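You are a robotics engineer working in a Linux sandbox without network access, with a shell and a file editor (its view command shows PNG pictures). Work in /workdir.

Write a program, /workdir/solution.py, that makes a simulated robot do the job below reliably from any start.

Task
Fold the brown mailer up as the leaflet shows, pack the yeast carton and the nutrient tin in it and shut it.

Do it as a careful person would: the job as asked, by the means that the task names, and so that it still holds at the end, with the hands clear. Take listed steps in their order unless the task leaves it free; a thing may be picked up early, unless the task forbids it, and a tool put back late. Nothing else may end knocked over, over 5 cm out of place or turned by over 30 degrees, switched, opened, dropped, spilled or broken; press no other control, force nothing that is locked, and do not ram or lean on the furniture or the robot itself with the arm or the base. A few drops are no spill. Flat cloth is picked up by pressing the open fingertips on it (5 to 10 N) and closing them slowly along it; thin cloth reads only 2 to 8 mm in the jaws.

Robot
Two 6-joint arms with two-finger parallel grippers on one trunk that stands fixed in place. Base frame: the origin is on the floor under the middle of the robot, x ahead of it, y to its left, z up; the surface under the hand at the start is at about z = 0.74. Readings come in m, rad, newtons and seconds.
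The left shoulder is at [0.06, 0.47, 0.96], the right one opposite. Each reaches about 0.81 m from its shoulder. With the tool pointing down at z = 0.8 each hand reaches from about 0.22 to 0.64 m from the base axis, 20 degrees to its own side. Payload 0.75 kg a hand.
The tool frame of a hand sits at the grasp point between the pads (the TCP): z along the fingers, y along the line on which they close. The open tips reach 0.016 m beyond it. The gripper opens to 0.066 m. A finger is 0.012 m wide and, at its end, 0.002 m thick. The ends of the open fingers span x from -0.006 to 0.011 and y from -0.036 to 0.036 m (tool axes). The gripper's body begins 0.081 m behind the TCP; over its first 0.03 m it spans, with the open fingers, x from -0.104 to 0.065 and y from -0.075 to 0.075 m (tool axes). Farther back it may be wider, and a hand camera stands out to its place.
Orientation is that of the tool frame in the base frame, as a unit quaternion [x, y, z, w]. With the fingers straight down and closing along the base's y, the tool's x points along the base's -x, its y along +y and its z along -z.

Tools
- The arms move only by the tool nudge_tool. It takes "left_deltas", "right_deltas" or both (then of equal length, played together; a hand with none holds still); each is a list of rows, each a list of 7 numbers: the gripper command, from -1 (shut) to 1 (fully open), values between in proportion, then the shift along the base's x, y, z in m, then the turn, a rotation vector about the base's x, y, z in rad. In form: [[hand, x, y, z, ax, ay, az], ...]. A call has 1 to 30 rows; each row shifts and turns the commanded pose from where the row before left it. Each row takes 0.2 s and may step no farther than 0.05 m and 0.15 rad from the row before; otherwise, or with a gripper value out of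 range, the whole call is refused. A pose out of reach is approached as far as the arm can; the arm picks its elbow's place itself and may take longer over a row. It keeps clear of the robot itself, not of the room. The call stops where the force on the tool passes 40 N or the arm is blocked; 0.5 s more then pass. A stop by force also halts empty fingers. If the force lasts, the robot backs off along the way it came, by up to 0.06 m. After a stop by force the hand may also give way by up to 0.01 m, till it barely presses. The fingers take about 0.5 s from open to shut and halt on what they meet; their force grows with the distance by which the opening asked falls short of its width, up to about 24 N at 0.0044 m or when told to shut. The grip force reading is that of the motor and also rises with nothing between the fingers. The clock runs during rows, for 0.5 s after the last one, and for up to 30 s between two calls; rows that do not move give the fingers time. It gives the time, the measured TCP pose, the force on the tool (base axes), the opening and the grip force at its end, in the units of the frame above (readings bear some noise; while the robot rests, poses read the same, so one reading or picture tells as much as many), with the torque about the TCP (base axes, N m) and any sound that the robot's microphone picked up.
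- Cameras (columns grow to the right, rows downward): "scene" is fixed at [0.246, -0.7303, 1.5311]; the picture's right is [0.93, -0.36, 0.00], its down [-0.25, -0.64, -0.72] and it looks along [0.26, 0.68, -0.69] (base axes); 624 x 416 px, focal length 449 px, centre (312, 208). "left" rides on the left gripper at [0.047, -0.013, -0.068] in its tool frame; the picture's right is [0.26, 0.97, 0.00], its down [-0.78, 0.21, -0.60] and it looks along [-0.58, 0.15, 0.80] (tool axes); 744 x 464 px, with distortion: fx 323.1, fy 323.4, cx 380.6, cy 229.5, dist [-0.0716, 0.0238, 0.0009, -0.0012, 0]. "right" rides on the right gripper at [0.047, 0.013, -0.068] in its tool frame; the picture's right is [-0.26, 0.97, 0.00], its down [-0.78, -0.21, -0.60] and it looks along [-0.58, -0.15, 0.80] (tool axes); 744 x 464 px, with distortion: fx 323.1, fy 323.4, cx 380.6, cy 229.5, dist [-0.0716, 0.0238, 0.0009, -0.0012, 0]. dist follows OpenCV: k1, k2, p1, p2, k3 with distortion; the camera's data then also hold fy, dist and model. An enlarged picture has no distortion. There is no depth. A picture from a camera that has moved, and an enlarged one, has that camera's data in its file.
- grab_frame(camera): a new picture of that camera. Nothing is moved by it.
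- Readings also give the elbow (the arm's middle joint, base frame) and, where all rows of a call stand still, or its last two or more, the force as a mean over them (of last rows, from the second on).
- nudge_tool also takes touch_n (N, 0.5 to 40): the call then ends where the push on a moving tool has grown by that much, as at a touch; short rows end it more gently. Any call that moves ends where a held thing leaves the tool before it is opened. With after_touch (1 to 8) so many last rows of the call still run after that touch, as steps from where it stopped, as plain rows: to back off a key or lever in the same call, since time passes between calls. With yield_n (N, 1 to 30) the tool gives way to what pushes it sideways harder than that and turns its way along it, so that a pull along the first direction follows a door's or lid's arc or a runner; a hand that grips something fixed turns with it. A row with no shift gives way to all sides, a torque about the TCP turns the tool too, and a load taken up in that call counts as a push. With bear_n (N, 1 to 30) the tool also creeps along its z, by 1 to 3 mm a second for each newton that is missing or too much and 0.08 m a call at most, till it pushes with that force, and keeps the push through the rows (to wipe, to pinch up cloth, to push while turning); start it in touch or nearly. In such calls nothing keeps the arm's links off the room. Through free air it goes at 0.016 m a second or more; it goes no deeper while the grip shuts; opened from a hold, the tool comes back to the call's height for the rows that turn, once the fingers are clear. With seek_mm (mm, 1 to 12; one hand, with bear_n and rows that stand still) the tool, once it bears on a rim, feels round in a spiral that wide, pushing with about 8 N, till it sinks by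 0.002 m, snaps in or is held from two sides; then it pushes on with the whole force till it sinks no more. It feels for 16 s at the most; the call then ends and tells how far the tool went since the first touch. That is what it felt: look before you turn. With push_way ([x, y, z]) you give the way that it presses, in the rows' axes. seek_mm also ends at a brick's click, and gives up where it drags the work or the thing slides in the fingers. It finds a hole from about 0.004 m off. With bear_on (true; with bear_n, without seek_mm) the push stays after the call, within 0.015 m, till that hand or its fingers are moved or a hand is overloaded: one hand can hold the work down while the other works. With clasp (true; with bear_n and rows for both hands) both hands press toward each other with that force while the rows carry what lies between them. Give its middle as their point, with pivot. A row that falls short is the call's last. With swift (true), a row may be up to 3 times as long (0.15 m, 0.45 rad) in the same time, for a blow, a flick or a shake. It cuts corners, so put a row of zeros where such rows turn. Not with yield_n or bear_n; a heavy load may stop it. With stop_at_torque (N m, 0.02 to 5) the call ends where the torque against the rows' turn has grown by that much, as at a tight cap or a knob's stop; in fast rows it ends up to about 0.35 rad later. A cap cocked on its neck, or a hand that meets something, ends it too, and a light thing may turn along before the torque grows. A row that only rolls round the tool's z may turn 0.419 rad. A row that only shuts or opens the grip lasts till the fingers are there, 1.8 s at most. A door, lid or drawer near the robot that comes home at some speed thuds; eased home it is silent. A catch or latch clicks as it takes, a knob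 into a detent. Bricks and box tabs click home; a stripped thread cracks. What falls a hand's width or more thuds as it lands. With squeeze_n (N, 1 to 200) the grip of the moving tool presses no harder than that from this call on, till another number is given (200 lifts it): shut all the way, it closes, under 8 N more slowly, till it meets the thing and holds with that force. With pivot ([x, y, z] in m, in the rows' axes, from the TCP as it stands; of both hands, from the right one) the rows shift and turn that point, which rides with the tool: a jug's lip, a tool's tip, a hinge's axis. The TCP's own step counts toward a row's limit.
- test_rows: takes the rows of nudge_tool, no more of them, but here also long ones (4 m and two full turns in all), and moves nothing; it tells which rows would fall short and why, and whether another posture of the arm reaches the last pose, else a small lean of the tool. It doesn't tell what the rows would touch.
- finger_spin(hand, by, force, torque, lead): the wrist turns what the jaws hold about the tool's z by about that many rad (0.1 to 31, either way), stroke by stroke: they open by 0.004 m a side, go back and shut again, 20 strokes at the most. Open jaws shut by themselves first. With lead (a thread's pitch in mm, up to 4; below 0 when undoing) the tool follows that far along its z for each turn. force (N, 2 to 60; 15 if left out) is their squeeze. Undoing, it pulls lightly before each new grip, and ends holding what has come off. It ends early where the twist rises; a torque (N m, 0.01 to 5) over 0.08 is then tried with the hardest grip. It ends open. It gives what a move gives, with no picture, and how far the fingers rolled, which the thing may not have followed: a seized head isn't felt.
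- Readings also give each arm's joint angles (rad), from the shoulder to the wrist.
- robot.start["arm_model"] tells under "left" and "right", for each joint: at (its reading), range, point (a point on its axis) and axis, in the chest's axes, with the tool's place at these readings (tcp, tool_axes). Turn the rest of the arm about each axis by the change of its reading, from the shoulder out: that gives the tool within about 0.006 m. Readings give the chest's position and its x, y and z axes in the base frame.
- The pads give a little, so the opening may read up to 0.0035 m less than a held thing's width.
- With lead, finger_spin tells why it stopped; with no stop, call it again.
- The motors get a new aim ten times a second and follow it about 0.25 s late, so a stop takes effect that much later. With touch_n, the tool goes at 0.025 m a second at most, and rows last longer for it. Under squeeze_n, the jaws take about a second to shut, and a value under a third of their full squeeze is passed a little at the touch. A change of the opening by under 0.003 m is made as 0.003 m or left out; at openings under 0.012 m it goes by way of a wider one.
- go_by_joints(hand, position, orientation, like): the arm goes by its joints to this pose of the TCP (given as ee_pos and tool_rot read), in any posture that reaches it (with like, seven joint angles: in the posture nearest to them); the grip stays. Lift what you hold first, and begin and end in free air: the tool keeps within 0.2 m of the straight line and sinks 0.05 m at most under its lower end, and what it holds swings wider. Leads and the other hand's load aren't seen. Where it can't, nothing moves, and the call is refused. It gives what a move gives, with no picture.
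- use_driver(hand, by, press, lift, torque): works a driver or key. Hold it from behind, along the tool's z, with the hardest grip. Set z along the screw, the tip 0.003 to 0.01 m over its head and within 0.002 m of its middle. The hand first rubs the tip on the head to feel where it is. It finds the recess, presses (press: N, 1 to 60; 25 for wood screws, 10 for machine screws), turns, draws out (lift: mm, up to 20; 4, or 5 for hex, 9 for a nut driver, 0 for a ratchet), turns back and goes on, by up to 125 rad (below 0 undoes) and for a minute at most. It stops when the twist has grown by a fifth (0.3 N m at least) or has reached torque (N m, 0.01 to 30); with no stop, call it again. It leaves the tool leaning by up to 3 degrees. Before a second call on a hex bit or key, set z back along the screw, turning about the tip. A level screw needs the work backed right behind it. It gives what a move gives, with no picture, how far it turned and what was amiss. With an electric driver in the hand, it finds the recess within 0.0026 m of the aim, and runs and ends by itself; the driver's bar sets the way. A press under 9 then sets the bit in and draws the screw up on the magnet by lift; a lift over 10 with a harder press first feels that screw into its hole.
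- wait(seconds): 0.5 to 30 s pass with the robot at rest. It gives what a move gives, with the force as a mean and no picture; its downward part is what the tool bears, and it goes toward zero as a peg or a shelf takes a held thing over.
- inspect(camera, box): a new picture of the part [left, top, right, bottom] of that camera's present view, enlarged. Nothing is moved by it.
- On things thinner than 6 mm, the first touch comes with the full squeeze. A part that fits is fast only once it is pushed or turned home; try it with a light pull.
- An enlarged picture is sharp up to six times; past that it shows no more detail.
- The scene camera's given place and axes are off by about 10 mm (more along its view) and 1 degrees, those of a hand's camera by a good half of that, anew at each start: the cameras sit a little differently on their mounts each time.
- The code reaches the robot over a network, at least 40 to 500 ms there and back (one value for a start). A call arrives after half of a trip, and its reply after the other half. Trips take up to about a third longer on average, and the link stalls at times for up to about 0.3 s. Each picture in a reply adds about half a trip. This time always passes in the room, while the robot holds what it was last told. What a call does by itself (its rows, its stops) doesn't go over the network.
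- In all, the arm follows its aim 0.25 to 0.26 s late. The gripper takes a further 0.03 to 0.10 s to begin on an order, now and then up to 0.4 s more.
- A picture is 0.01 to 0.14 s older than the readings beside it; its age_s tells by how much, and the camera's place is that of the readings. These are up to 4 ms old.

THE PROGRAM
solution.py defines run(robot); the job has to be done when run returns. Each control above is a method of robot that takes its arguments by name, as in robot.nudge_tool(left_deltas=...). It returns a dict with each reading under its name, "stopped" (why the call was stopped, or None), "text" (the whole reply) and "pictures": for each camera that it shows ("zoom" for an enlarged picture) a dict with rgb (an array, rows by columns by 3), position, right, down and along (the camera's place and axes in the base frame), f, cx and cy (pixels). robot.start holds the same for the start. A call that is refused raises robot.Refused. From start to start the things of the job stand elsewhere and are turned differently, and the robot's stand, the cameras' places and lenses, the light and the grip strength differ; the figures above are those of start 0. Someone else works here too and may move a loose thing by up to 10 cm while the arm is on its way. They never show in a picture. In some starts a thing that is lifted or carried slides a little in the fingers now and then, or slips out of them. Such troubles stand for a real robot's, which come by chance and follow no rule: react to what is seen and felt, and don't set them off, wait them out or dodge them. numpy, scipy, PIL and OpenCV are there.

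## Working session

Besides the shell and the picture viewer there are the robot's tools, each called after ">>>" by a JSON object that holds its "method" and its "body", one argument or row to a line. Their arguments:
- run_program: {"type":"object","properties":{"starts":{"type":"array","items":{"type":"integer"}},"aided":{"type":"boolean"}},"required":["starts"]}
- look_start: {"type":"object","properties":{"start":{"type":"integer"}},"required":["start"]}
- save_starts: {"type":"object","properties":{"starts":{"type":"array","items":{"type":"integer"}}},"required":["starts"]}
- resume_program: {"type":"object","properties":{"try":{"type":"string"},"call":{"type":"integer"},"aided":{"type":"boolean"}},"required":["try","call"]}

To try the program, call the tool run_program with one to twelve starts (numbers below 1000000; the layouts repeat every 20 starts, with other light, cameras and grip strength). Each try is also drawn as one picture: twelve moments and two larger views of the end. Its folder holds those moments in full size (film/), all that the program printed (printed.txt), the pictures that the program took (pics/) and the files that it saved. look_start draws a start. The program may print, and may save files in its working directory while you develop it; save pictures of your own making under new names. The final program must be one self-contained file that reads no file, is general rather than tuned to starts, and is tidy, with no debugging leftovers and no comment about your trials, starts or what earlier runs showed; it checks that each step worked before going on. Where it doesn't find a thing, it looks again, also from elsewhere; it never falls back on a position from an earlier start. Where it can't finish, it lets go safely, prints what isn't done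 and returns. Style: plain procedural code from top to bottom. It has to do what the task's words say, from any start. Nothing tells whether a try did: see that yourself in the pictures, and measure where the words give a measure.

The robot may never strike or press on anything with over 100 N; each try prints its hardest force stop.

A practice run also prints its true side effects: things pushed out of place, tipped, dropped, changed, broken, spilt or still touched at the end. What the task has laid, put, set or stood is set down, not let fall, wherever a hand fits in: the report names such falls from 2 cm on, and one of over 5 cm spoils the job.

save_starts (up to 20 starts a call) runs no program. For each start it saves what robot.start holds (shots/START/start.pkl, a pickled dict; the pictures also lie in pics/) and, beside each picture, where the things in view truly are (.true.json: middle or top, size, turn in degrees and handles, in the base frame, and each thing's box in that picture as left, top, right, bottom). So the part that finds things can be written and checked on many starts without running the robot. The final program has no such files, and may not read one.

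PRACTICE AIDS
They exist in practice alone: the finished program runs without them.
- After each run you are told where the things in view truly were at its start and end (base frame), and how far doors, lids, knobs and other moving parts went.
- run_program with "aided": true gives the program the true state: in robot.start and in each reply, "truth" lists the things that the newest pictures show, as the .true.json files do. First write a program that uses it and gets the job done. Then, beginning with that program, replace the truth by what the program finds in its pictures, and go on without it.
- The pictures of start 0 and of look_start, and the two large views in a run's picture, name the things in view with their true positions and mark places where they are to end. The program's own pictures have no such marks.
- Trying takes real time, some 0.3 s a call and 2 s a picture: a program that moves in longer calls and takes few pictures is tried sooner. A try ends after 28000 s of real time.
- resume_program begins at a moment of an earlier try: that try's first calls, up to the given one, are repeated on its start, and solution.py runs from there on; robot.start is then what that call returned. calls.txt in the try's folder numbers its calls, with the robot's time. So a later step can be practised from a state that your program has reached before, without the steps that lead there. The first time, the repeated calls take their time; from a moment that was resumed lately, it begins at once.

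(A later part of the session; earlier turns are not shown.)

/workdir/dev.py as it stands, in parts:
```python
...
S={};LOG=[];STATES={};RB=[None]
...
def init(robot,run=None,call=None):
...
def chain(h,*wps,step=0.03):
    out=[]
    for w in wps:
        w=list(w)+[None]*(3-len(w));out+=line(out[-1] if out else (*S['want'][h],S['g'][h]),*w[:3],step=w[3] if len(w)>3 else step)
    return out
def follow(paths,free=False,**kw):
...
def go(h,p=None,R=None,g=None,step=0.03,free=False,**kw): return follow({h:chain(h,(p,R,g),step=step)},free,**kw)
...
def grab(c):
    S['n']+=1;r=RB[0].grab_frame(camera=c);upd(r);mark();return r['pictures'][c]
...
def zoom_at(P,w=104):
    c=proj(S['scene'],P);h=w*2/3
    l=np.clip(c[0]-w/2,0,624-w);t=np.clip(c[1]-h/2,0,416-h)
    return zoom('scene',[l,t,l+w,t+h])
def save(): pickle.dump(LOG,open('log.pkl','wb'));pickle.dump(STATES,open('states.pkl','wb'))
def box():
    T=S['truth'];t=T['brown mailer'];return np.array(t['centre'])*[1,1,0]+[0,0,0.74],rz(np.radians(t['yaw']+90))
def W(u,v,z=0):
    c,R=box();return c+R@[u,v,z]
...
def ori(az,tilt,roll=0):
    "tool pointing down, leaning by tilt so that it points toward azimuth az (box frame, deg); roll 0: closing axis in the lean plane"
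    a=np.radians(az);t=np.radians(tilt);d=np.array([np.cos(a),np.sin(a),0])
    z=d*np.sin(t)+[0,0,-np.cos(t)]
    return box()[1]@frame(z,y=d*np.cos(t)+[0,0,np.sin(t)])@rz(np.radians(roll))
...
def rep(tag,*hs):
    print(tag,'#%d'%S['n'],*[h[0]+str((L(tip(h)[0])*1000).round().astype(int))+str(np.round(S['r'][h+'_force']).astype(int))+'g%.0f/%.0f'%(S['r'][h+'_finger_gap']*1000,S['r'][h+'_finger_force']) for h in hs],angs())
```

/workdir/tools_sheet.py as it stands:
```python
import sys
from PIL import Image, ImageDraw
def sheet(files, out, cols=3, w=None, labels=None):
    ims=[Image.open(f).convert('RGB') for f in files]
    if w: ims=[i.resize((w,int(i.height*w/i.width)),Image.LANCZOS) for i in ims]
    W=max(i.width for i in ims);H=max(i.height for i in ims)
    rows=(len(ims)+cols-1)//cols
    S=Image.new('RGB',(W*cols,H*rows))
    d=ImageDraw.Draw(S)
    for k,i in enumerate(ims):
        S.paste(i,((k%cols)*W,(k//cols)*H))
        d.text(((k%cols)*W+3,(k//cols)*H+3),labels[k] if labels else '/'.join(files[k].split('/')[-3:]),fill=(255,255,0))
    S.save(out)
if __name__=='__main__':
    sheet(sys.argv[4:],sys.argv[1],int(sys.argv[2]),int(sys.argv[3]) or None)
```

View /workdir/v/s1.png

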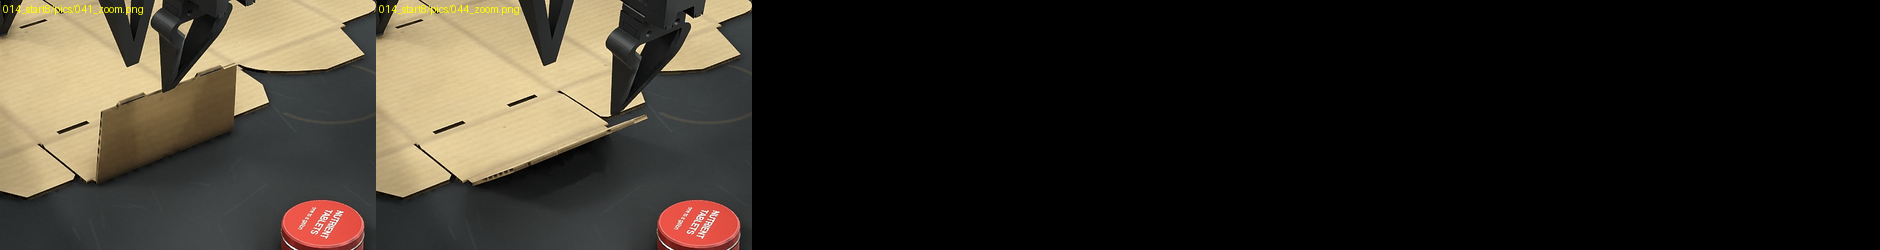

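```bash
cd /workdir && ls && cat kin.py && cat dev.py
```

```text
__pycache__
dev.py
fitj.py
fitj2.py
fitj3.py
kin.py
lg.py
pics
rect.py
runs
sh.sh
shots
solution.py
start0
tools_sheet.py
v
import numpy as np
from scipy.spatial.transform import Rotation as Rot
def rx(a): c,s=np.cos(a),np.sin(a); return np.array([[1,0,0],[0,c,-s],[0,s,c]])
def ry(a): c,s=np.cos(a),np.sin(a); return np.array([[c,0,s],[0,1,0],[-s,0,c]])
def rz(a): c,s=np.cos(a),np.sin(a); return np.array([[c,-s,0],[s,c,0],[0,0,1]])
def expm(v): return Rot.from_rotvec(v).as_matrix()
def logm(R): return Rot.from_matrix(R).as_rotvec()
IDX=[0,1,3,4,5,6]
def load_model(start):
    M={}
    ch=np.array(start['chest position'])
    for h in('left','right'):
        m=start['arm_model'][h]
        ax=np.array(m['axis'])[IDX]; ax/=np.linalg.norm(ax,axis=1)[:,None]
        M[h]=dict(at=np.array(m['at'])[IDX],rng=np.array(m['range'])[IDX],pt=np.array(m['point'])[IDX]+[0,0,0.96],ax=ax,
                  p=np.array(m['tcp'])+[0,0,0.96],R=Rot.from_matrix(np.array(m['tool_axes']).T).as_matrix())
    return M
def fk(m,q,full=False):
    R=np.eye(3);t=np.zeros(3);pts=[];axs=[]
    Rs=Rot.from_rotvec(m['ax']*(q-m['at'])[:,None]).as_matrix()
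    for i in range(6):
        pts.append(R@m['pt'][i]+t);axs.append(R@m['ax'][i])
        t=t+R@(m['pt'][i]-Rs[i]@m['pt'][i]);R=R@Rs[i]
    p=R@m['p']+t;Rt=R@m['R']
    if not full: return p,Rt
    pts=np.array(pts);axs=np.array(axs)
    return p,Rt,np.vstack([np.cross(axs,p-pts).T,axs.T]),pts
def ik(m,p,R,q0,n=30):
    q=np.array(q0,float)
    for _ in range(n):
        pp,RR,J,_=fk(m,q,True)
        e=np.r_[p-pp,logm(R@RR.T)]
        if np.abs(e).max()<1e-6: break
        dq=np.linalg.solve(J.T@J+1e-6*np.eye(6),J.T@e)
        q=q+dq*min(1,0.3/np.abs(dq).max())
    return q,np.abs(e).max()
def frame(z,y=None,x=None):
    z=np.array(z,float);z/=np.linalg.norm(z)
    if y is not None:
        y=np.array(y,float);y-=z*(y@z);y/=np.linalg.norm(y);x=np.cross(y,z)
    else:
        x=np.array(x,float);x-=z*(x@z);x/=np.linalg.norm(x);y=np.cross(z,x)
    return np.c_[x,y,z]
DOWN=frame([0,0,-1],[0,1,0])
import numpy as np, pickle, json, glob, copy
from kin import *
np.set_printoptions(precision=4,suppress=True,linewidth=160)
S={};LOG=[];STATES={};RB=[None]
H=('left','right')
TIP=np.array([0,0,0.016])
HY=np.array([3,16,6,3,5,3])*1e-3
THR=np.array([1.2,1.2,1.5,3,2.5,6])*1e-3
KJ=np.array([43,120,227,10.4,37,10.4])
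def init(robot,run=None,call=None):
    RB[0]=robot
    if run:
        S.update(pickle.load(open(glob.glob('/workdir/runs/%03d*/states.pkl'%run)[0],'rb'))[call]);return
    S['r']=robot.start;S['n']=0
    S['M']=load_model(robot.start);S['scene']={k:v for k,v in robot.start['pictures']['scene'].items() if k!='rgb'}
    S['cmd']={h:pose(h) for h in H}
    S['g']={h:1. for h in H}
    S['truth']={};upd(robot.start)
    S['bias']={h:np.array([0,10,-8,0,0,0])*1e-3 for h in H}
    S['dir']={h:np.zeros(6) for h in H}
    S['q']={h:qnow(h) for h in H};S['qc']={h:qnow(h) for h in H};S['qh']={h:qnow(h) for h in H}
    S['want']={h:tip(h) for h in H}
def mark():
    S['r']={k:v for k,v in S['r'].items() if k not in('pictures','truth')};STATES[S['n']]=copy.deepcopy(S)
def upd(r):
    for t in r.get('truth',[]): S['truth'][t['name'].replace('brown mailer ','')]=t
    S['seen']=[t['name'].replace('brown mailer ','') for t in r.get('truth',[])]
def pose(h):
    r=S['r'];return np.array(r[h+'_ee_pos']),Rot.from_quat(r[h+'_tool_rot']).as_matrix()
def tip(h):
    p,R=pose(h);return p+R@TIP,R
def joints(h): return np.array(S['r'][h+'_joint angles'])[IDX]
def qnow(h): return ik(S['M'][h],*pose(h),joints(h))[0]
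def send(paths,**kw):
    n=max(len(v) for v in paths.values())
    for k in range(0,n,30):
        args={}
        for h,path in paths.items():
            path=list(path)+[path[-1]]*(n-len(path));rows=[]
            for p,R,g in path[k:k+30]:
                p0,R0=S['cmd'][h]
                rows.append([float(g),*map(float,p-p0),*map(float,logm(R@R0.T))]);S['cmd'][h]=(np.array(p),R);S['g'][h]=g
            args[h+'_deltas']=rows
        r=RB[0].nudge_tool(**args,**kw);S['r']=r;upd(r);S['n']+=1
        LOG.append(dict(n=S['n'],cmd=dict(S['cmd']),want=dict(S['want']),r={k:v for k,v in r.items() if k not in('pictures','truth')}))
        if r['stopped']:
            print('STOP',S['n'],r['stopped'][:100])
            for h in paths:
                S['cmd'][h]=pose(h);S['q'][h]=qnow(h);S['qc'][h]=qnow(h);S['qh'][h]=qnow(h);S['want'][h]=tip(h);S['dir'][h]=np.zeros(6)
            mark();break
        mark()
    return r
def line(frm,p=None,R=None,g=None,step=0.03,astep=0.1,n=None):
    p0,R0,g0=frm
    p=p0 if p is None else np.array(p,float);R=R0 if R is None else R;g=g0 if g is None else g
    w=logm(R@R0.T)
    n=n or max(1,int(np.ceil(max(np.linalg.norm(p-p0)/step,np.linalg.norm(w)/astep))))
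    return [(p0+(p-p0)*(i+1)/n,expm(w*(i+1)/n)@R0,g) for i in range(n)]
def chain(h,*wps,step=0.03):
    out=[]
    for w in wps:
        w=list(w)+[None]*(3-len(w));out+=line(out[-1] if out else (*S['want'][h],S['g'][h]),*w[:3],step=w[3] if len(w)>3 else step)
    return out
def follow(paths,free=False,**kw):
    out={};moved={}
    for h,path in paths.items():
        m=S['M'][h];out[h]=[];q=S['q'][h];s=S['dir'][h];last=S['cmd'][h];qc=S['qc'][h];qh=qnow(h) if free else S['qh'][h];mv=np.zeros(6,bool)
        for p,R,g in path:
            q,e=ik(m,p-R@TIP,R,q)
            if e>1e-4 or (q<m['rng'][:,0]).any() or (q>m['rng'][:,1]).any(): print('UNREACH',h,p,q,e)
            a=(np.abs(q-qh)>THR)|((q-qh)*s>0)&(not free or mv);mv|=a
            s=np.where(a,np.sign(q-qh),s);qh=np.where(a,q,qh);qc=np.where(a,q+S['bias'][h]+HY*s,qc)
            pc,Rc=fk(m,qc);out[h]+=line((*last,g),pc,Rc,g,0.049,0.149);last=(pc,Rc)
        S['q'][h]=q;S['dir'][h]=s;S['want'][h]=path[-1][:2];S['qc'][h]=qc;S['qh'][h]=qh;moved[h]=mv
    r=send(out,**kw)
    if free and not r['stopped']:
        for h in paths: S['bias'][h]=S['bias'][h]+moved[h]*np.clip(S['qh'][h]-qnow(h),-0.02,0.02)*0.6
        mark()
    return r
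def settle(hs,tol=0.0013,n=4):
    for k in range(n):
        paths={h:[(*S['want'][h],S['g'][h])] for h in hs if np.linalg.norm(S['want'][h][0]-tip(h)[0])>tol}
        if not paths: break
        follow(paths,True)
    return [((S['want'][h][0]-tip(h)[0])*1000).round(1) for h in hs],k
def go(h,p=None,R=None,g=None,step=0.03,free=False,**kw): return follow({h:chain(h,(p,R,g),step=step)},free,**kw)
def grip(h,g,n=1,**kw): return send({h:[(*S['cmd'][h],g)]*n},**kw)
def land(h,step=0.0015,n=20):
    for i in range(n):
        p,R=S['want'][h];go(h,p-[0,0,step]);lag=tip(h)[0][2]-S['want'][h][0][2]
        if i==0: l0=min(lag,0.001)
        if lag-l0>0.0018: break
    return i
def press(h,F,g=None):
    m=S['M'][h];q=qnow(h);p,R,J,_=fk(m,q,True);tau=J.T@np.r_[F,np.cross(R@TIP,F)]
    s=np.clip(tau/[1,0.3,2,1,1,1],-1,1)*[0,1,1,0,0,0]
    S['qc'][h]=q+S['bias'][h]+HY*s+tau/KJ;pc,Rc=fk(m,S['qc'][h])
    S['q'][h]=q;S['qh'][h]=q;S['want'][h]=tip(h);S['dir'][h]=s
    return send({h:line((*S['cmd'][h],S['g'][h]),pc,Rc,g,step=0.006)})
def grab(c):
    S['n']+=1;r=RB[0].grab_frame(camera=c);upd(r);mark();return r['pictures'][c]
def zoom(c,box):
    S['n']+=1;r=RB[0].inspect(camera=c,box=[int(b) for b in box]);upd(r);mark();return r['pictures']['zoom']
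def proj(pic,P):
    d=np.array(P)-pic['position'];z=d@np.array(pic['along'])
    return np.stack([pic['cx']+pic['f']*(d@np.array(pic['right']))/z,pic['cy']+pic['f']*(d@np.array(pic['down']))/z],-1)
def zoom_at(P,w=104):
    c=proj(S['scene'],P);h=w*2/3
    l=np.clip(c[0]-w/2,0,624-w);t=np.clip(c[1]-h/2,0,416-h)
    return zoom('scene',[l,t,l+w,t+h])
def save(): pickle.dump(LOG,open('log.pkl','wb'));pickle.dump(STATES,open('states.pkl','wb'))
def box():
    T=S['truth'];t=T['brown mailer'];return np.array(t['centre'])*[1,1,0]+[0,0,0.74],rz(np.radians(t['yaw']+90))
def W(u,v,z=0):
    c,R=box();return c+R@[u,v,z]
def L(p):
    c,R=box();return R.T@(p-c)
def ori(az,tilt,roll=0):
    "tool pointing down, leaning by tilt so that it points toward azimuth az (box frame, deg); roll 0: closing axis in the lean plane"
    a=np.radians(az);t=np.radians(tilt);d=np.array([np.cos(a),np.sin(a),0])
    z=d*np.sin(t)+[0,0,-np.cos(t)]
    return box()[1]@frame(z,y=d*np.cos(t)+[0,0,np.sin(t)])@rz(np.radians(roll))
SHORT={'front wall':'F','back wall':'B','lid':'Lid','tuck flap':'Tk'}
def angs():
    o=[]
    for n in S['seen']:
        t=S['truth'][n]
        if 'now' in t and abs(t['now'])>0.35: o.append('%s=%.1f'%(SHORT.get(n,''.join(w[0] for w in n.split()[:3])),t['now']))
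    m=S['truth']['brown mailer']
    return ' '.join(sorted(o))+' @%s %d t%s'%(m['centre'][:2],m['yaw'],m['tilt'])
def rep(tag,*hs):
    print(tag,'#%d'%S['n'],*[h[0]+str((L(tip(h)[0])*1000).round().astype(int))+str(np.round(S['r'][h+'_force']).astype(int))+'g%.0f/%.0f'%(S['r'][h+'_finger_gap']*1000,S['r'][h+'_finger_force']) for h in hs],angs())
```

```bash
cd /workdir && cat solution.py && cat sh.sh && ls runs && ls start0 start0/pics && ls v
```

```text
import sys; sys.path.insert(0,'/workdir')
from dev import *
def mid(p,R,gap): return p+R[:,1]*gap/2
def run(robot):
    init(robot,12,18)
    for t0,t1,sq,step,F in ((10,10,9,0.008,2),(10,-25,6,0.006,2),(8,8,6,0.012,3),(20,20,8,0.008,2),(12,35,8,0.008,2)):
        R=ori(90,t0)
        go('right',tip('right')[0]+[0,0,0.01],g=1,free=True,squeeze_n=200)
        go('right',mid(W(0,-0.2245,0.02),R,0.066),R,1,free=True);go('right',mid(W(0,-0.2245,0.006),R,0.066),free=True);settle(['right'],0.002)
        land('right');press('right',[0,0,-F])
        p=tip('right')[0]-R[:,1]*0.033;p=W(0,-0.2185,L(p)[2])
        grip('right',0.15,1,squeeze_n=sq);rep('close %s'%[t0,t1,sq,step],'right')
        def wp(a):
            R=ori(90,t0+(t1-t0)*a/70);r=0.062;a=np.radians(a)
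            return (mid(p+box()[1]@[0,r-r*np.cos(a)+0.003*np.sin(a),r*np.sin(a)-0.004*(1-np.cos(a))],R,0.054),R,None,step)
        for aa in ((10,20,30),(40,50),(60,70)):
            follow({'right':chain('right',*[wp(a) for a in aa])});rep(aa[-1],'right')
        zoom_at(W(0,-0.15,0.04),170)
        go('right',W(0,-0.21,0.08),ori(90,12),g=1);zoom_at(W(0,-0.15,0.04),170);rep('open','right')
        if S['truth']['right inner wall']['now']>3: break
    save()
#!/bin/bash
# sh.sh cols width [pattern] [run]
d=${4:-$(ls -d runs/* | tail -1)}
python3 tools_sheet.py v/s1.png $1 $2 $(ls $d/pics/*.png | grep -v '/000_' | grep -E "${3:-.}")
002_start6
003_start15
004_start15
005_start15
006_start15
007_start8
008_start8
009_start8
010_start8
011_start8
012_start8
013_start8
014_start8
start0:
pics

start0/pics:
000_left.json
000_left.png
000_right.json
000_right.png
000_scene.json
000_scene.png
rect.png
s1.png
```

View /workdir/v/rect.png

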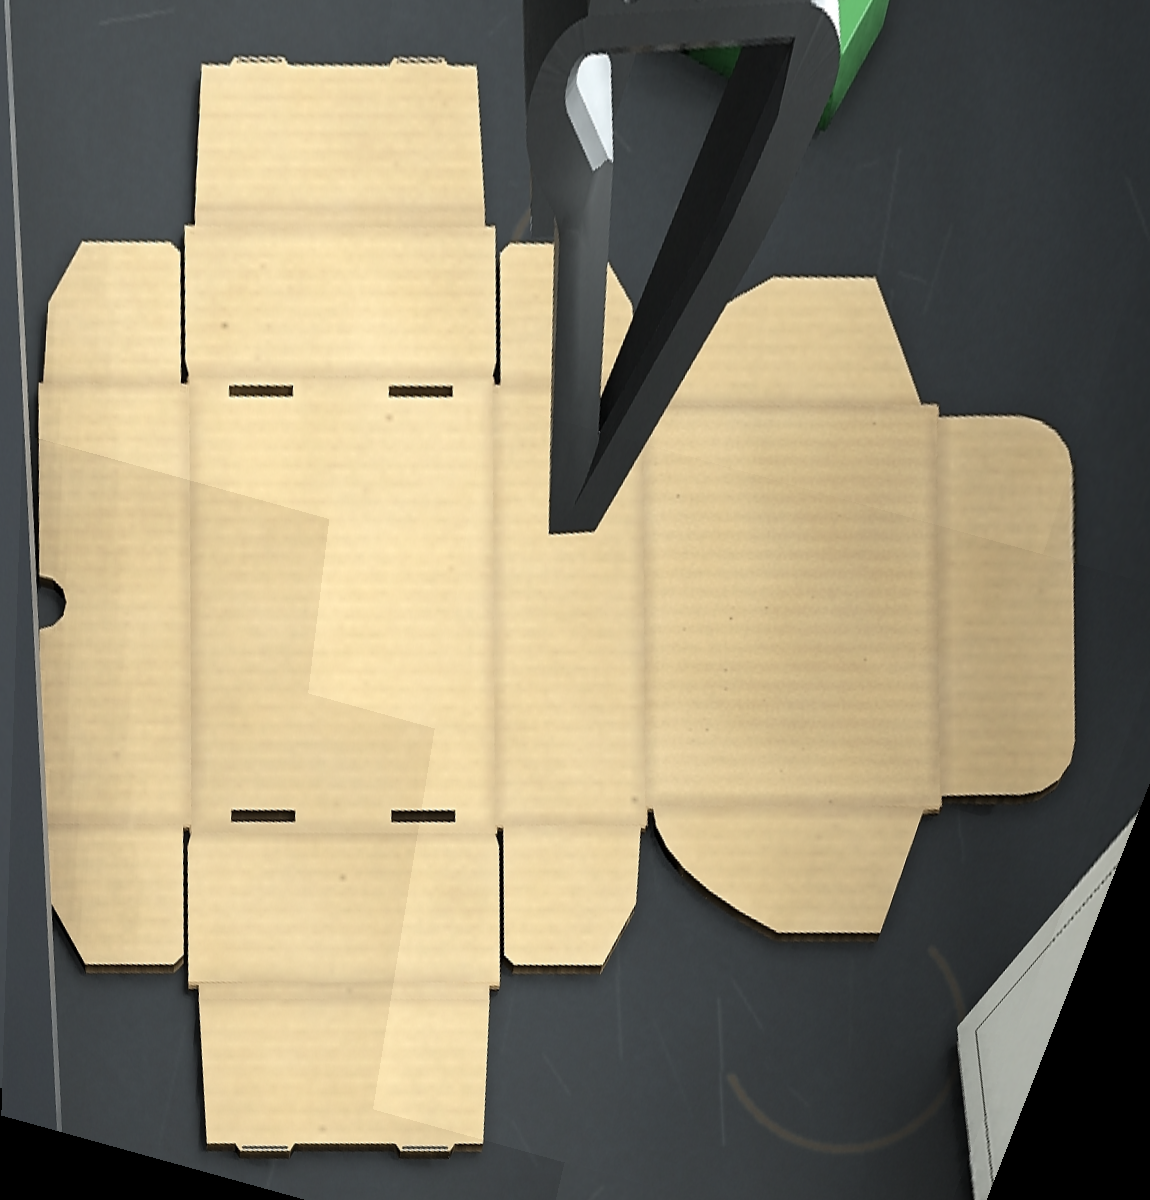

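View /workdir/start0/pics/000_scene.png

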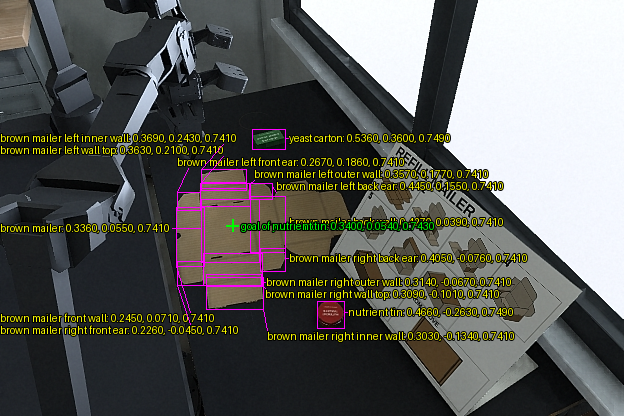

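```bash
cd /workdir && ls pics | head -30; ls runs/014_start8 runs/014_start8/film; python3 -c "
import json
d=json.load(open('shots/8/pics/000_scene.true.json')) if False else None
"; ls shots/8 shots/8/pics
```

```text
runs/014_start8:
calls.txt
film
film.png
log.pkl
pics
printed.txt
solution.py
states.pkl

runs/014_start8/film:
00_23s.png
01_23s.png
02_30s.png
03_30s.png
04_36s.png
05_36s.png
06_41s.png
07_41s.png
08_47s.png
09_47s.png
10_48s.png
11_48s.png
shots/8:
pics
start.pkl

shots/8/pics:
000_left.json
000_left.png
000_left.true.json
000_right.json
000_right.png
000_right.true.json
000_scene.json
000_scene.png
000_scene.true.json
```

```bash
cd /workdir && python3 -c "
import json
d=json.load(open('shots/8/pics/000_scene.true.json'))
print(type(d))
L=d if isinstance(d,list) else d.get('things',d)
for t in (L if isinstance(L,list) else [L]): print(json.dumps(t)[:420])
"; cat runs/012_start8/solution.py; cat runs/014_start8/printed.txt | tail -12
```

```text
<class 'dict'>
{"name": "brown mailer", "centre": [0.305, -0.081, 0.741], "size": [0.186, 0.123, 0.003], "yaw": -76.0, "tilt": 0, "foot_top_z": [0.74, 0.743], "box": [152, 212, 267, 273]}
{"name": "yeast carton", "centre": [0.403, 0.32, 0.749], "size": [0.085, 0.05, 0.018], "yaw": -151.0, "tilt": 0, "foot_top_z": [0.74, 0.758], "box": [182, 147, 223, 168]}
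{"name": "brown mailer inside", "top": [0.309, -0.08, 0.743], "size": [0.142, 0.096], "yaw": -76.0}
{"name": "nutrient tin", "centre": [0.398, -0.376, 0.749], "size": [0.052, 0.052, 0.019], "yaw": -137.0, "tilt": 0, "foot_top_z": [0.74, 0.759], "box": [312, 297, 350, 330]}
{"name": "brown mailer left back ear", "centre": [0.364, 0.055, 0.741], "handles": [[0.354, 0.075, 0.741]], "moves": "turns", "axis": [0.97, 0.25, 0.0], "pivot": [0.372, 0.029, 0.741], "now": 0.0, "shut_open": [90.0, 0.0], "box": [201, 198, 238, 213]}
{"name": "brown mailer left inner wall", "centre": [0.257, 0.104, 0.741], "handles": [[0.252, 0.125, 0.741]], "moves": "turns", "axis": [0.97, 0.25, 0.0], "pivot": [0.265, 0.075, 0.741], "now": 0.0, "shut_open": [90.0, 0.0], "box": [128, 192, 193, 217]}
{"name": "brown mailer left wall top", "centre": [0.266, 0.072, 0.741], "moves": "turns", "axis": [0.97, 0.25, 0.0], "pivot": [0.267, 0.068, 0.741], "now": 0.0, "shut_open": [90.0, 0.0], "box": [138, 201, 195, 218]}
{"name": "brown mailer left outer wall", "centre": [0.274, 0.039, 0.741], "moves": "turns", "axis": [0.97, 0.25, 0.0], "pivot": [0.282, 0.009, 0.741], "now": 0.0, "shut_open": [90.0, 0.0], "box": [138, 202, 212, 231]}
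{"name": "brown mailer right inner wall", "centre": [0.352, -0.267, 0.741], "handles": [[0.358, -0.288, 0.741]], "moves": "turns", "axis": [-0.97, -0.25, 0.0], "pivot": [0.345, -0.237, 0.741], "now": 0.0, "shut_open": [90.0, 0.0], "box": [229, 266, 313, 309]}
{"name": "brown mailer left lid wing", "centre": [0.457, 0.066, 0.741], "handles": [[0.464, 0.089, 0.741]], "moves": "turns", "axis": [0.97, 0.25, 0.0], "pivot": [0.46, 0.043, 0.741], "now": 0.0, "shut_open": [90.0, 0.0], "box": [241, 187, 286, 206]}
{"name": "brown mailer right wall top", "centre": [0.344, -0.234, 0.741], "moves": "turns", "axis": [-0.97, -0.25, 0.0], "pivot": [0.343, -0.231, 0.741], "now": 0.0, "shut_open": [90.0, 0.0], "box": [227, 264, 291, 291]}
{"name": "brown mailer right outer wall", "centre": [0.336, -0.201, 0.741], "moves": "turns", "axis": [-0.97, -0.25, 0.0], "pivot": [0.328, -0.172, 0.741], "now": 0.0, "shut_open": [90.0, 0.0], "box": [204, 249, 291, 291]}
{"name": "brown mailer right back ear", "centre": [0.422, -0.173, 0.741], "handles": [[0.423, -0.195, 0.741]], "moves": "turns", "axis": [-0.97, -0.25, 0.0], "pivot": [0.417, -0.145, 0.741], "now": 0.0, "shut_open": [90.0, 0.0], "box": [269, 238, 308, 262]}
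{"name": "brown mailer right front ear", "centre": [0.246, -0.218, 0.741], "handles": [[0.255, -0.238, 0.741]], "moves": "turns", "axis": [-0.97, -0.25, 0.0], "pivot": [0.237, -0.191, 0.741], "now": -0.0, "shut_open": [90.0, 0.0], "box": [169, 272, 219, 298]}
{"name": "brown mailer back wall", "centre": [0.394, -0.059, 0.741], "moves": "turns", "axis": [0.25, -0.97, 0.0], "pivot": [0.364, -0.066, 0.741], "now": -0.0, "shut_open": [90.0, 0.0], "box": [214, 205, 296, 249]}
{"name": "brown mailer left front ear", "centre": [0.188, 0.01, 0.741], "handles": [[0.186, 0.032, 0.741]], "moves": "turns", "axis": [0.97, 0.25, 0.0], "pivot": [0.193, -0.017, 0.741], "now": -0.0, "shut_open": [90.0, 0.0], "box": [134, 221, 152, 235]}
import sys; sys.path.insert(0,'/workdir')
from dev import *
def run(robot):
    init(robot)
    RR=ori(90,12);RL=ori(-90,8,180)
    follow({'right':chain('right',(W(0,-0.192,0.03),RR,1)),'left':chain('left',(W(0,0.075,0.03),RL,-1))},True)
    follow({'right':chain('right',(W(0,-0.192,0.014))),'left':chain('left',(W(0,0.075,0.010)))},True) if 0 else None
    follow({'right':chain('right',(W(0,-0.192,0.014),)),'left':chain('left',(W(0,0.075,0.010),))},True)
    print(settle(H))
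    land('left');press('left',[0,0,-8])
    land('right');press('right',[0,0,-0.5]);rep('press',*H)
    p=tip('right')[0]
    grip('right',0.1,6,squeeze_n=6);rep('close',*H)
    def look(t): zoom_at(W(0,-0.15,0.04),170);rep(t,'right')
    for z,dv in ((3,0),(8,0),(15,1),(30,5),(45,13),(55,25),(62,40),(64,55)):
        go('right',p+box()[1]@[0,dv/1000,z/1000],step=0.003)
        if z>40: look(z)
        else: rep(z,'right')
    go('right',W(0,-0.19,0.08),g=1);look('open')
    save()
close [10, 10, 9, 0.008] #28 r[   1 -200    5][  3 -10   4]g40/4  @[0.304, -0.08] -76 t0
30 #29 r[   1 -193   35][ -2 -10  -6]g40/4 riw=14.5 rwt=14.3 @[0.304, -0.079] -76 t0
50 #30 r[  -2 -175   55][ -4 -10   0]g39/4 riw=43.0 rwt=11.9 @[0.304, -0.079] -75 t0
70 #31 r[  -2 -150   65][-5 -5 -4]g38/1 riw=71.4 rwt=10.4 @[0.304, -0.079] -75 t0
open #34 r[   3 -208   81][10  5 -7]g66/0 riw=35.1 rwt=0.4 @[0.304, -0.079] -75 t0
```

```bash
cd /workdir && cat > solution.py <<'E'
import sys; sys.path.insert(0,'/workdir')
from dev import *
def run(robot):
    init(robot,14,34)
    R=ori(90,0)
    def pt(a):
        a=np.radians(a)
        if a<np.radians(107): e=0.0574*np.array([-np.cos(a),np.sin(a)])+[-0.008,-0.015]
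        else: e=0.0413*np.array([-np.cos(a),np.sin(a)])+0.003*np.array([-np.sin(a),-np.cos(a)])
        return W(0,-0.1611+e[0],e[1]+0.003)
    go('right',W(0,-0.23,0.08),R,-1,free=True,squeeze_n=200)
    for top in (90,110,135,160,178):
        T=S['truth'];a0=T['right inner wall']['now']+T['right wall top']['now']
        go('right',pt(a0)+box()[1]@[0,-0.015,0.03],free=True);go('right',pt(a0)+box()[1]@[0,-0.008,0],free=True)
        follow({'right':chain('right',*[(pt(a),) for a in np.linspace(a0,top,10)],step=0.008)});grab('right');rep('at %d'%top,'right')
        if top==178: zoom_at(W(0,-0.15,0.04),170)
        follow({'right':chain('right',*[(pt(a),) for a in np.linspace(top,a0,6)],(pt(a0)+box()[1]@[0,-0.015,0.04],),step=0.015)});zoom_at(W(0,-0.15,0.04),170);rep('free','right')
    robot.wait(seconds=30);S['n']+=1;zoom_at(W(0,-0.15,0.04),170);rep('30s','right')
    save()
E
```

```text
(no output)
```

>>> {"method": "resume_program", "body": {
  "try": "runs/014_start8",
  "call": 34,
  "aided": true
}}

```text
start 8: the program ran to its end; ended at 138 s after 34 calls; force stops 0; side effects: refill is still touched; picture: runs/015_start8/film.png
truly, at the start (base frame, m): brown mailer middle [0.305, -0.081, 0.741], turned -76.0 degrees; yeast carton middle [0.403, 0.32, 0.749], turned -151.0 degrees; brown mailer inside top [0.309, -0.08, 0.743], turned -76.0 degrees; nutrient tin middle [0.398, -0.376, 0.749], turned -137.0 degrees; brown mailer left back ear middle [0.364, 0.055, 0.741], turned to 0.0 degrees (shut 90.0, open 0.0); brown mailer left inner wall middle [0.257, 0.104, 0.741], turned to 0.0 degrees (shut 90.0, open 0.0); brown mailer left wall top middle [0.266, 0.072, 0.741], turned to 0.0 degrees (shut 90.0, open 0.0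); brown mailer left outer wall middle [0.274, 0.039, 0.741], turned to 0.0 degrees (shut 90.0, open 0.0); brown mailer right inner wall middle [0.352, -0.267, 0.741], turned to 0.0 degrees (shut 90.0, open 0.0); brown mailer left lid wing middle [0.457, 0.066, 0.741], turned to 0.0 degrees (shut 90.0, open 0.0); brown mailer right wall top middle [0.344, -0.234, 0.741], turned to 0.0 degrees (shut 90.0, open 0.0); brown mailer right outer wall middle [0.336, -0.201, 0.741], turned to 0.0 degrees (shut 90.0, open 0.0); brown mailer right back ear middle [0.422, -0.173, 0.741], turned to 0.0 degrees (shut 90.0, open 0.0); brown mailer right front ear middle [0.246, -0.218, 0.741], turned to -0.0 degrees (shut 90.0, open 0.0); brown mailer back wall middle [0.394, -0.059, 0.741], turned to -0.0 degrees (shut 90.0, open 0.0); brown mailer left front ear middle [0.188, 0.01, 0.741], turned to -0.0 degrees (shut 90.0, open 0.0)
truly, at the end (base frame, m): brown mailer middle [0.304, -0.079, 0.741], turned -75.0 degrees; yeast carton middle [0.403, 0.32, 0.749], turned -151.0 degrees; brown mailer inside top [0.308, -0.078, 0.743], turned -75.0 degrees; nutrient tin middle [0.398, -0.376, 0.749], turned -137.0 degrees; brown mailer left outer wall middle [0.273, 0.041, 0.742], turned to 0.0 degrees (shut 90.0, open 0.0); brown mailer left wall top middle [0.264, 0.074, 0.742], turned to -0.0 degrees (shut 90.0, open 0.0); brown mailer right inner wall middle [0.344, -0.23, 0.772], turned to 88.9 degrees (shut 90.0, open 0.0); brown mailer left back ear middle [0.362, 0.058, 0.742], turned to 0.0 degrees (shut 90.0, open 0.0); brown mailer left front ear middle [0.187, 0.012, 0.742], turned to 0.0 degrees (shut 90.0, open 0.0); brown mailer right wall top middle [0.344,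 -0.231, 0.742], turned to 10.3 degrees (shut 90.0, open 0.0); brown mailer left inner wall middle [0.256, 0.106, 0.742], turned to -0.0 degrees (shut 90.0, open 0.0); brown mailer right outer wall middle [0.336, -0.199, 0.741], turned to -0.0 degrees (shut 90.0, open 0.0); brown mailer back wall middle [0.394, -0.055, 0.741], turned to 0.0 degrees (shut 90.0, open 0.0); brown mailer front wall middle [0.216, -0.102, 0.742], turned to 0.0 degrees (shut 90.0, open 0.0); brown mailer right back ear middle [0.422, -0.169, 0.742], turned to 0.0 degrees (shut 90.0, open 0.0); brown mailer right front ear middle [0.246, -0.215, 0.742], turned to -0.0 degrees (shut 90.0, open 0.0)
truly, parts that move: brown mailer left back ear turns from 90 (shut) to 0 (open) degrees: 0 at the start, 0 to 0 on the way, 0 at the end; brown mailer left inner wall turns from 90 (shut) to 0 (open) degrees: 0 at the start, 0 to 0 on the way, -0 at the end; brown mailer left wall top turns from 90 (shut) to 0 (open) degrees: 0 at the start, 0 to 0 on the way, -0 at the end; brown mailer left outer wall turns from 90 (shut) to 0 (open) degrees: 0 at the start, 0 to 0 on the way, 0 at the end; brown mailer right inner wall turns from 90 (shut) to 0 (open) degrees: 0 at the start, 0 to 154.4 on the way, 88.9 at the end; brown mailer left lid wing turns from 90 (shut) to 0 (open) degrees: 0 at the start, 0 to 0 on the way, 0 at the end; brown mailer right wall top turns from 90 (shut) to 0 (open) degrees: 0 at the start, 0 to 24.9 on the way, 10.3 at the end; brown mailer right outer wall turns from 90 (shut) to 0 (open) degrees: 0 at the start, 0 to 0.2 on the way, -0 at the end
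at 90 #39 r[   1 -172   47][-7 -9  8]g0/17 riw=80.2 rwt=7.8 @[0.304, -0.079] -75 t0
free #41 r[  -2 -232   59][-2  0 -8]g0/17 riw=41.2 rwt=1.4 @[0.304, -0.079] -75 t0
at 110 #45 r[   0 -152   43][-7 -8  4]g0/16 riw=99.6 rwt=9.5 @[0.304, -0.079] -75 t0
free #47 r[  -1 -226   67][-2  0 -8]g0/17 riw=51.8 rwt=2.0 @[0.304, -0.079] -75 t0
at 135 #51 r[   0 -137   32][-7 -9  6]g0/16 riw=123.7 rwt=9.4 @[0.304, -0.079] -75 t0
free #53 r[  -2 -217   72][-2  0 -9]g0/16 riw=65.5 rwt=2.0 @[0.304, -0.079] -75 t0
at 160 #57 r[  -1 -125   19][-5 -9  5]g0/16 riw=151.0 rwt=8.9 @[0.304, -0.079] -75 t0
free #59 r[   1 -207   79][-1  0 -8]g0/16 riw=81.3 rwt=2.1 @[0.304, -0.079] -75 t0
at 178 #63 r[   0 -123    8][ -6 -10   8]g0/17 riw=154.2 rwt=24.8 @[0.304, -0.079] -75 t0
free #66 r[  -1 -192   85][-1  0 -8]g0/17 riw=88.9 rwt=10.3 @[0.304, -0.079] -75 t0
30s #68 r[  -1 -192   85][-1  0 -8]g0/17 riw=88.9 rwt=10.3 @[0.304, -0.079] -75 t0
```

```bash
cd /workdir && cat > solution.py <<'E'
import sys; sys.path.insert(0,'/workdir')
from dev import *
def run(robot):
    init(robot,15,47)
    R=ori(90,0)
    def pt(a):
        a=np.radians(a)
        if a<np.radians(107): e=0.0574*np.array([-np.cos(a),np.sin(a)])+[-0.008,-0.015]
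        else: e=0.0413*np.array([-np.cos(a),np.sin(a)])+0.003*np.array([-np.sin(a),-np.cos(a)])
        return W(0,-0.1611+e[0],e[1]+0.003)
    for top,hold in ((110,0),(110,0),(110,10),(110,30),(110,120),(178,0),(178,30),(184,30)):
        T=S['truth'];a0=T['right inner wall']['now']+T['right wall top']['now']
        go('right',pt(a0)+box()[1]@[0,-0.015,0.03],free=True);go('right',pt(a0)+box()[1]@[0,-0.008,0],free=True)
        follow({'right':chain('right',*[(pt(a),) for a in np.linspace(a0,top,10)],step=0.008)})
        for k in range(0,hold,30): robot.wait(seconds=min(hold,30));S['n']+=1
        grab('right');rep('at %d hold %d'%(top,hold),'right')
        follow({'right':chain('right',*[(pt(a),) for a in np.linspace(top,a0,6)],(pt(a0)+box()[1]@[0,-0.015,0.04],),step=0.015)});grab('right');rep('free','right')
    save()
E
```

```text
(no output)
```

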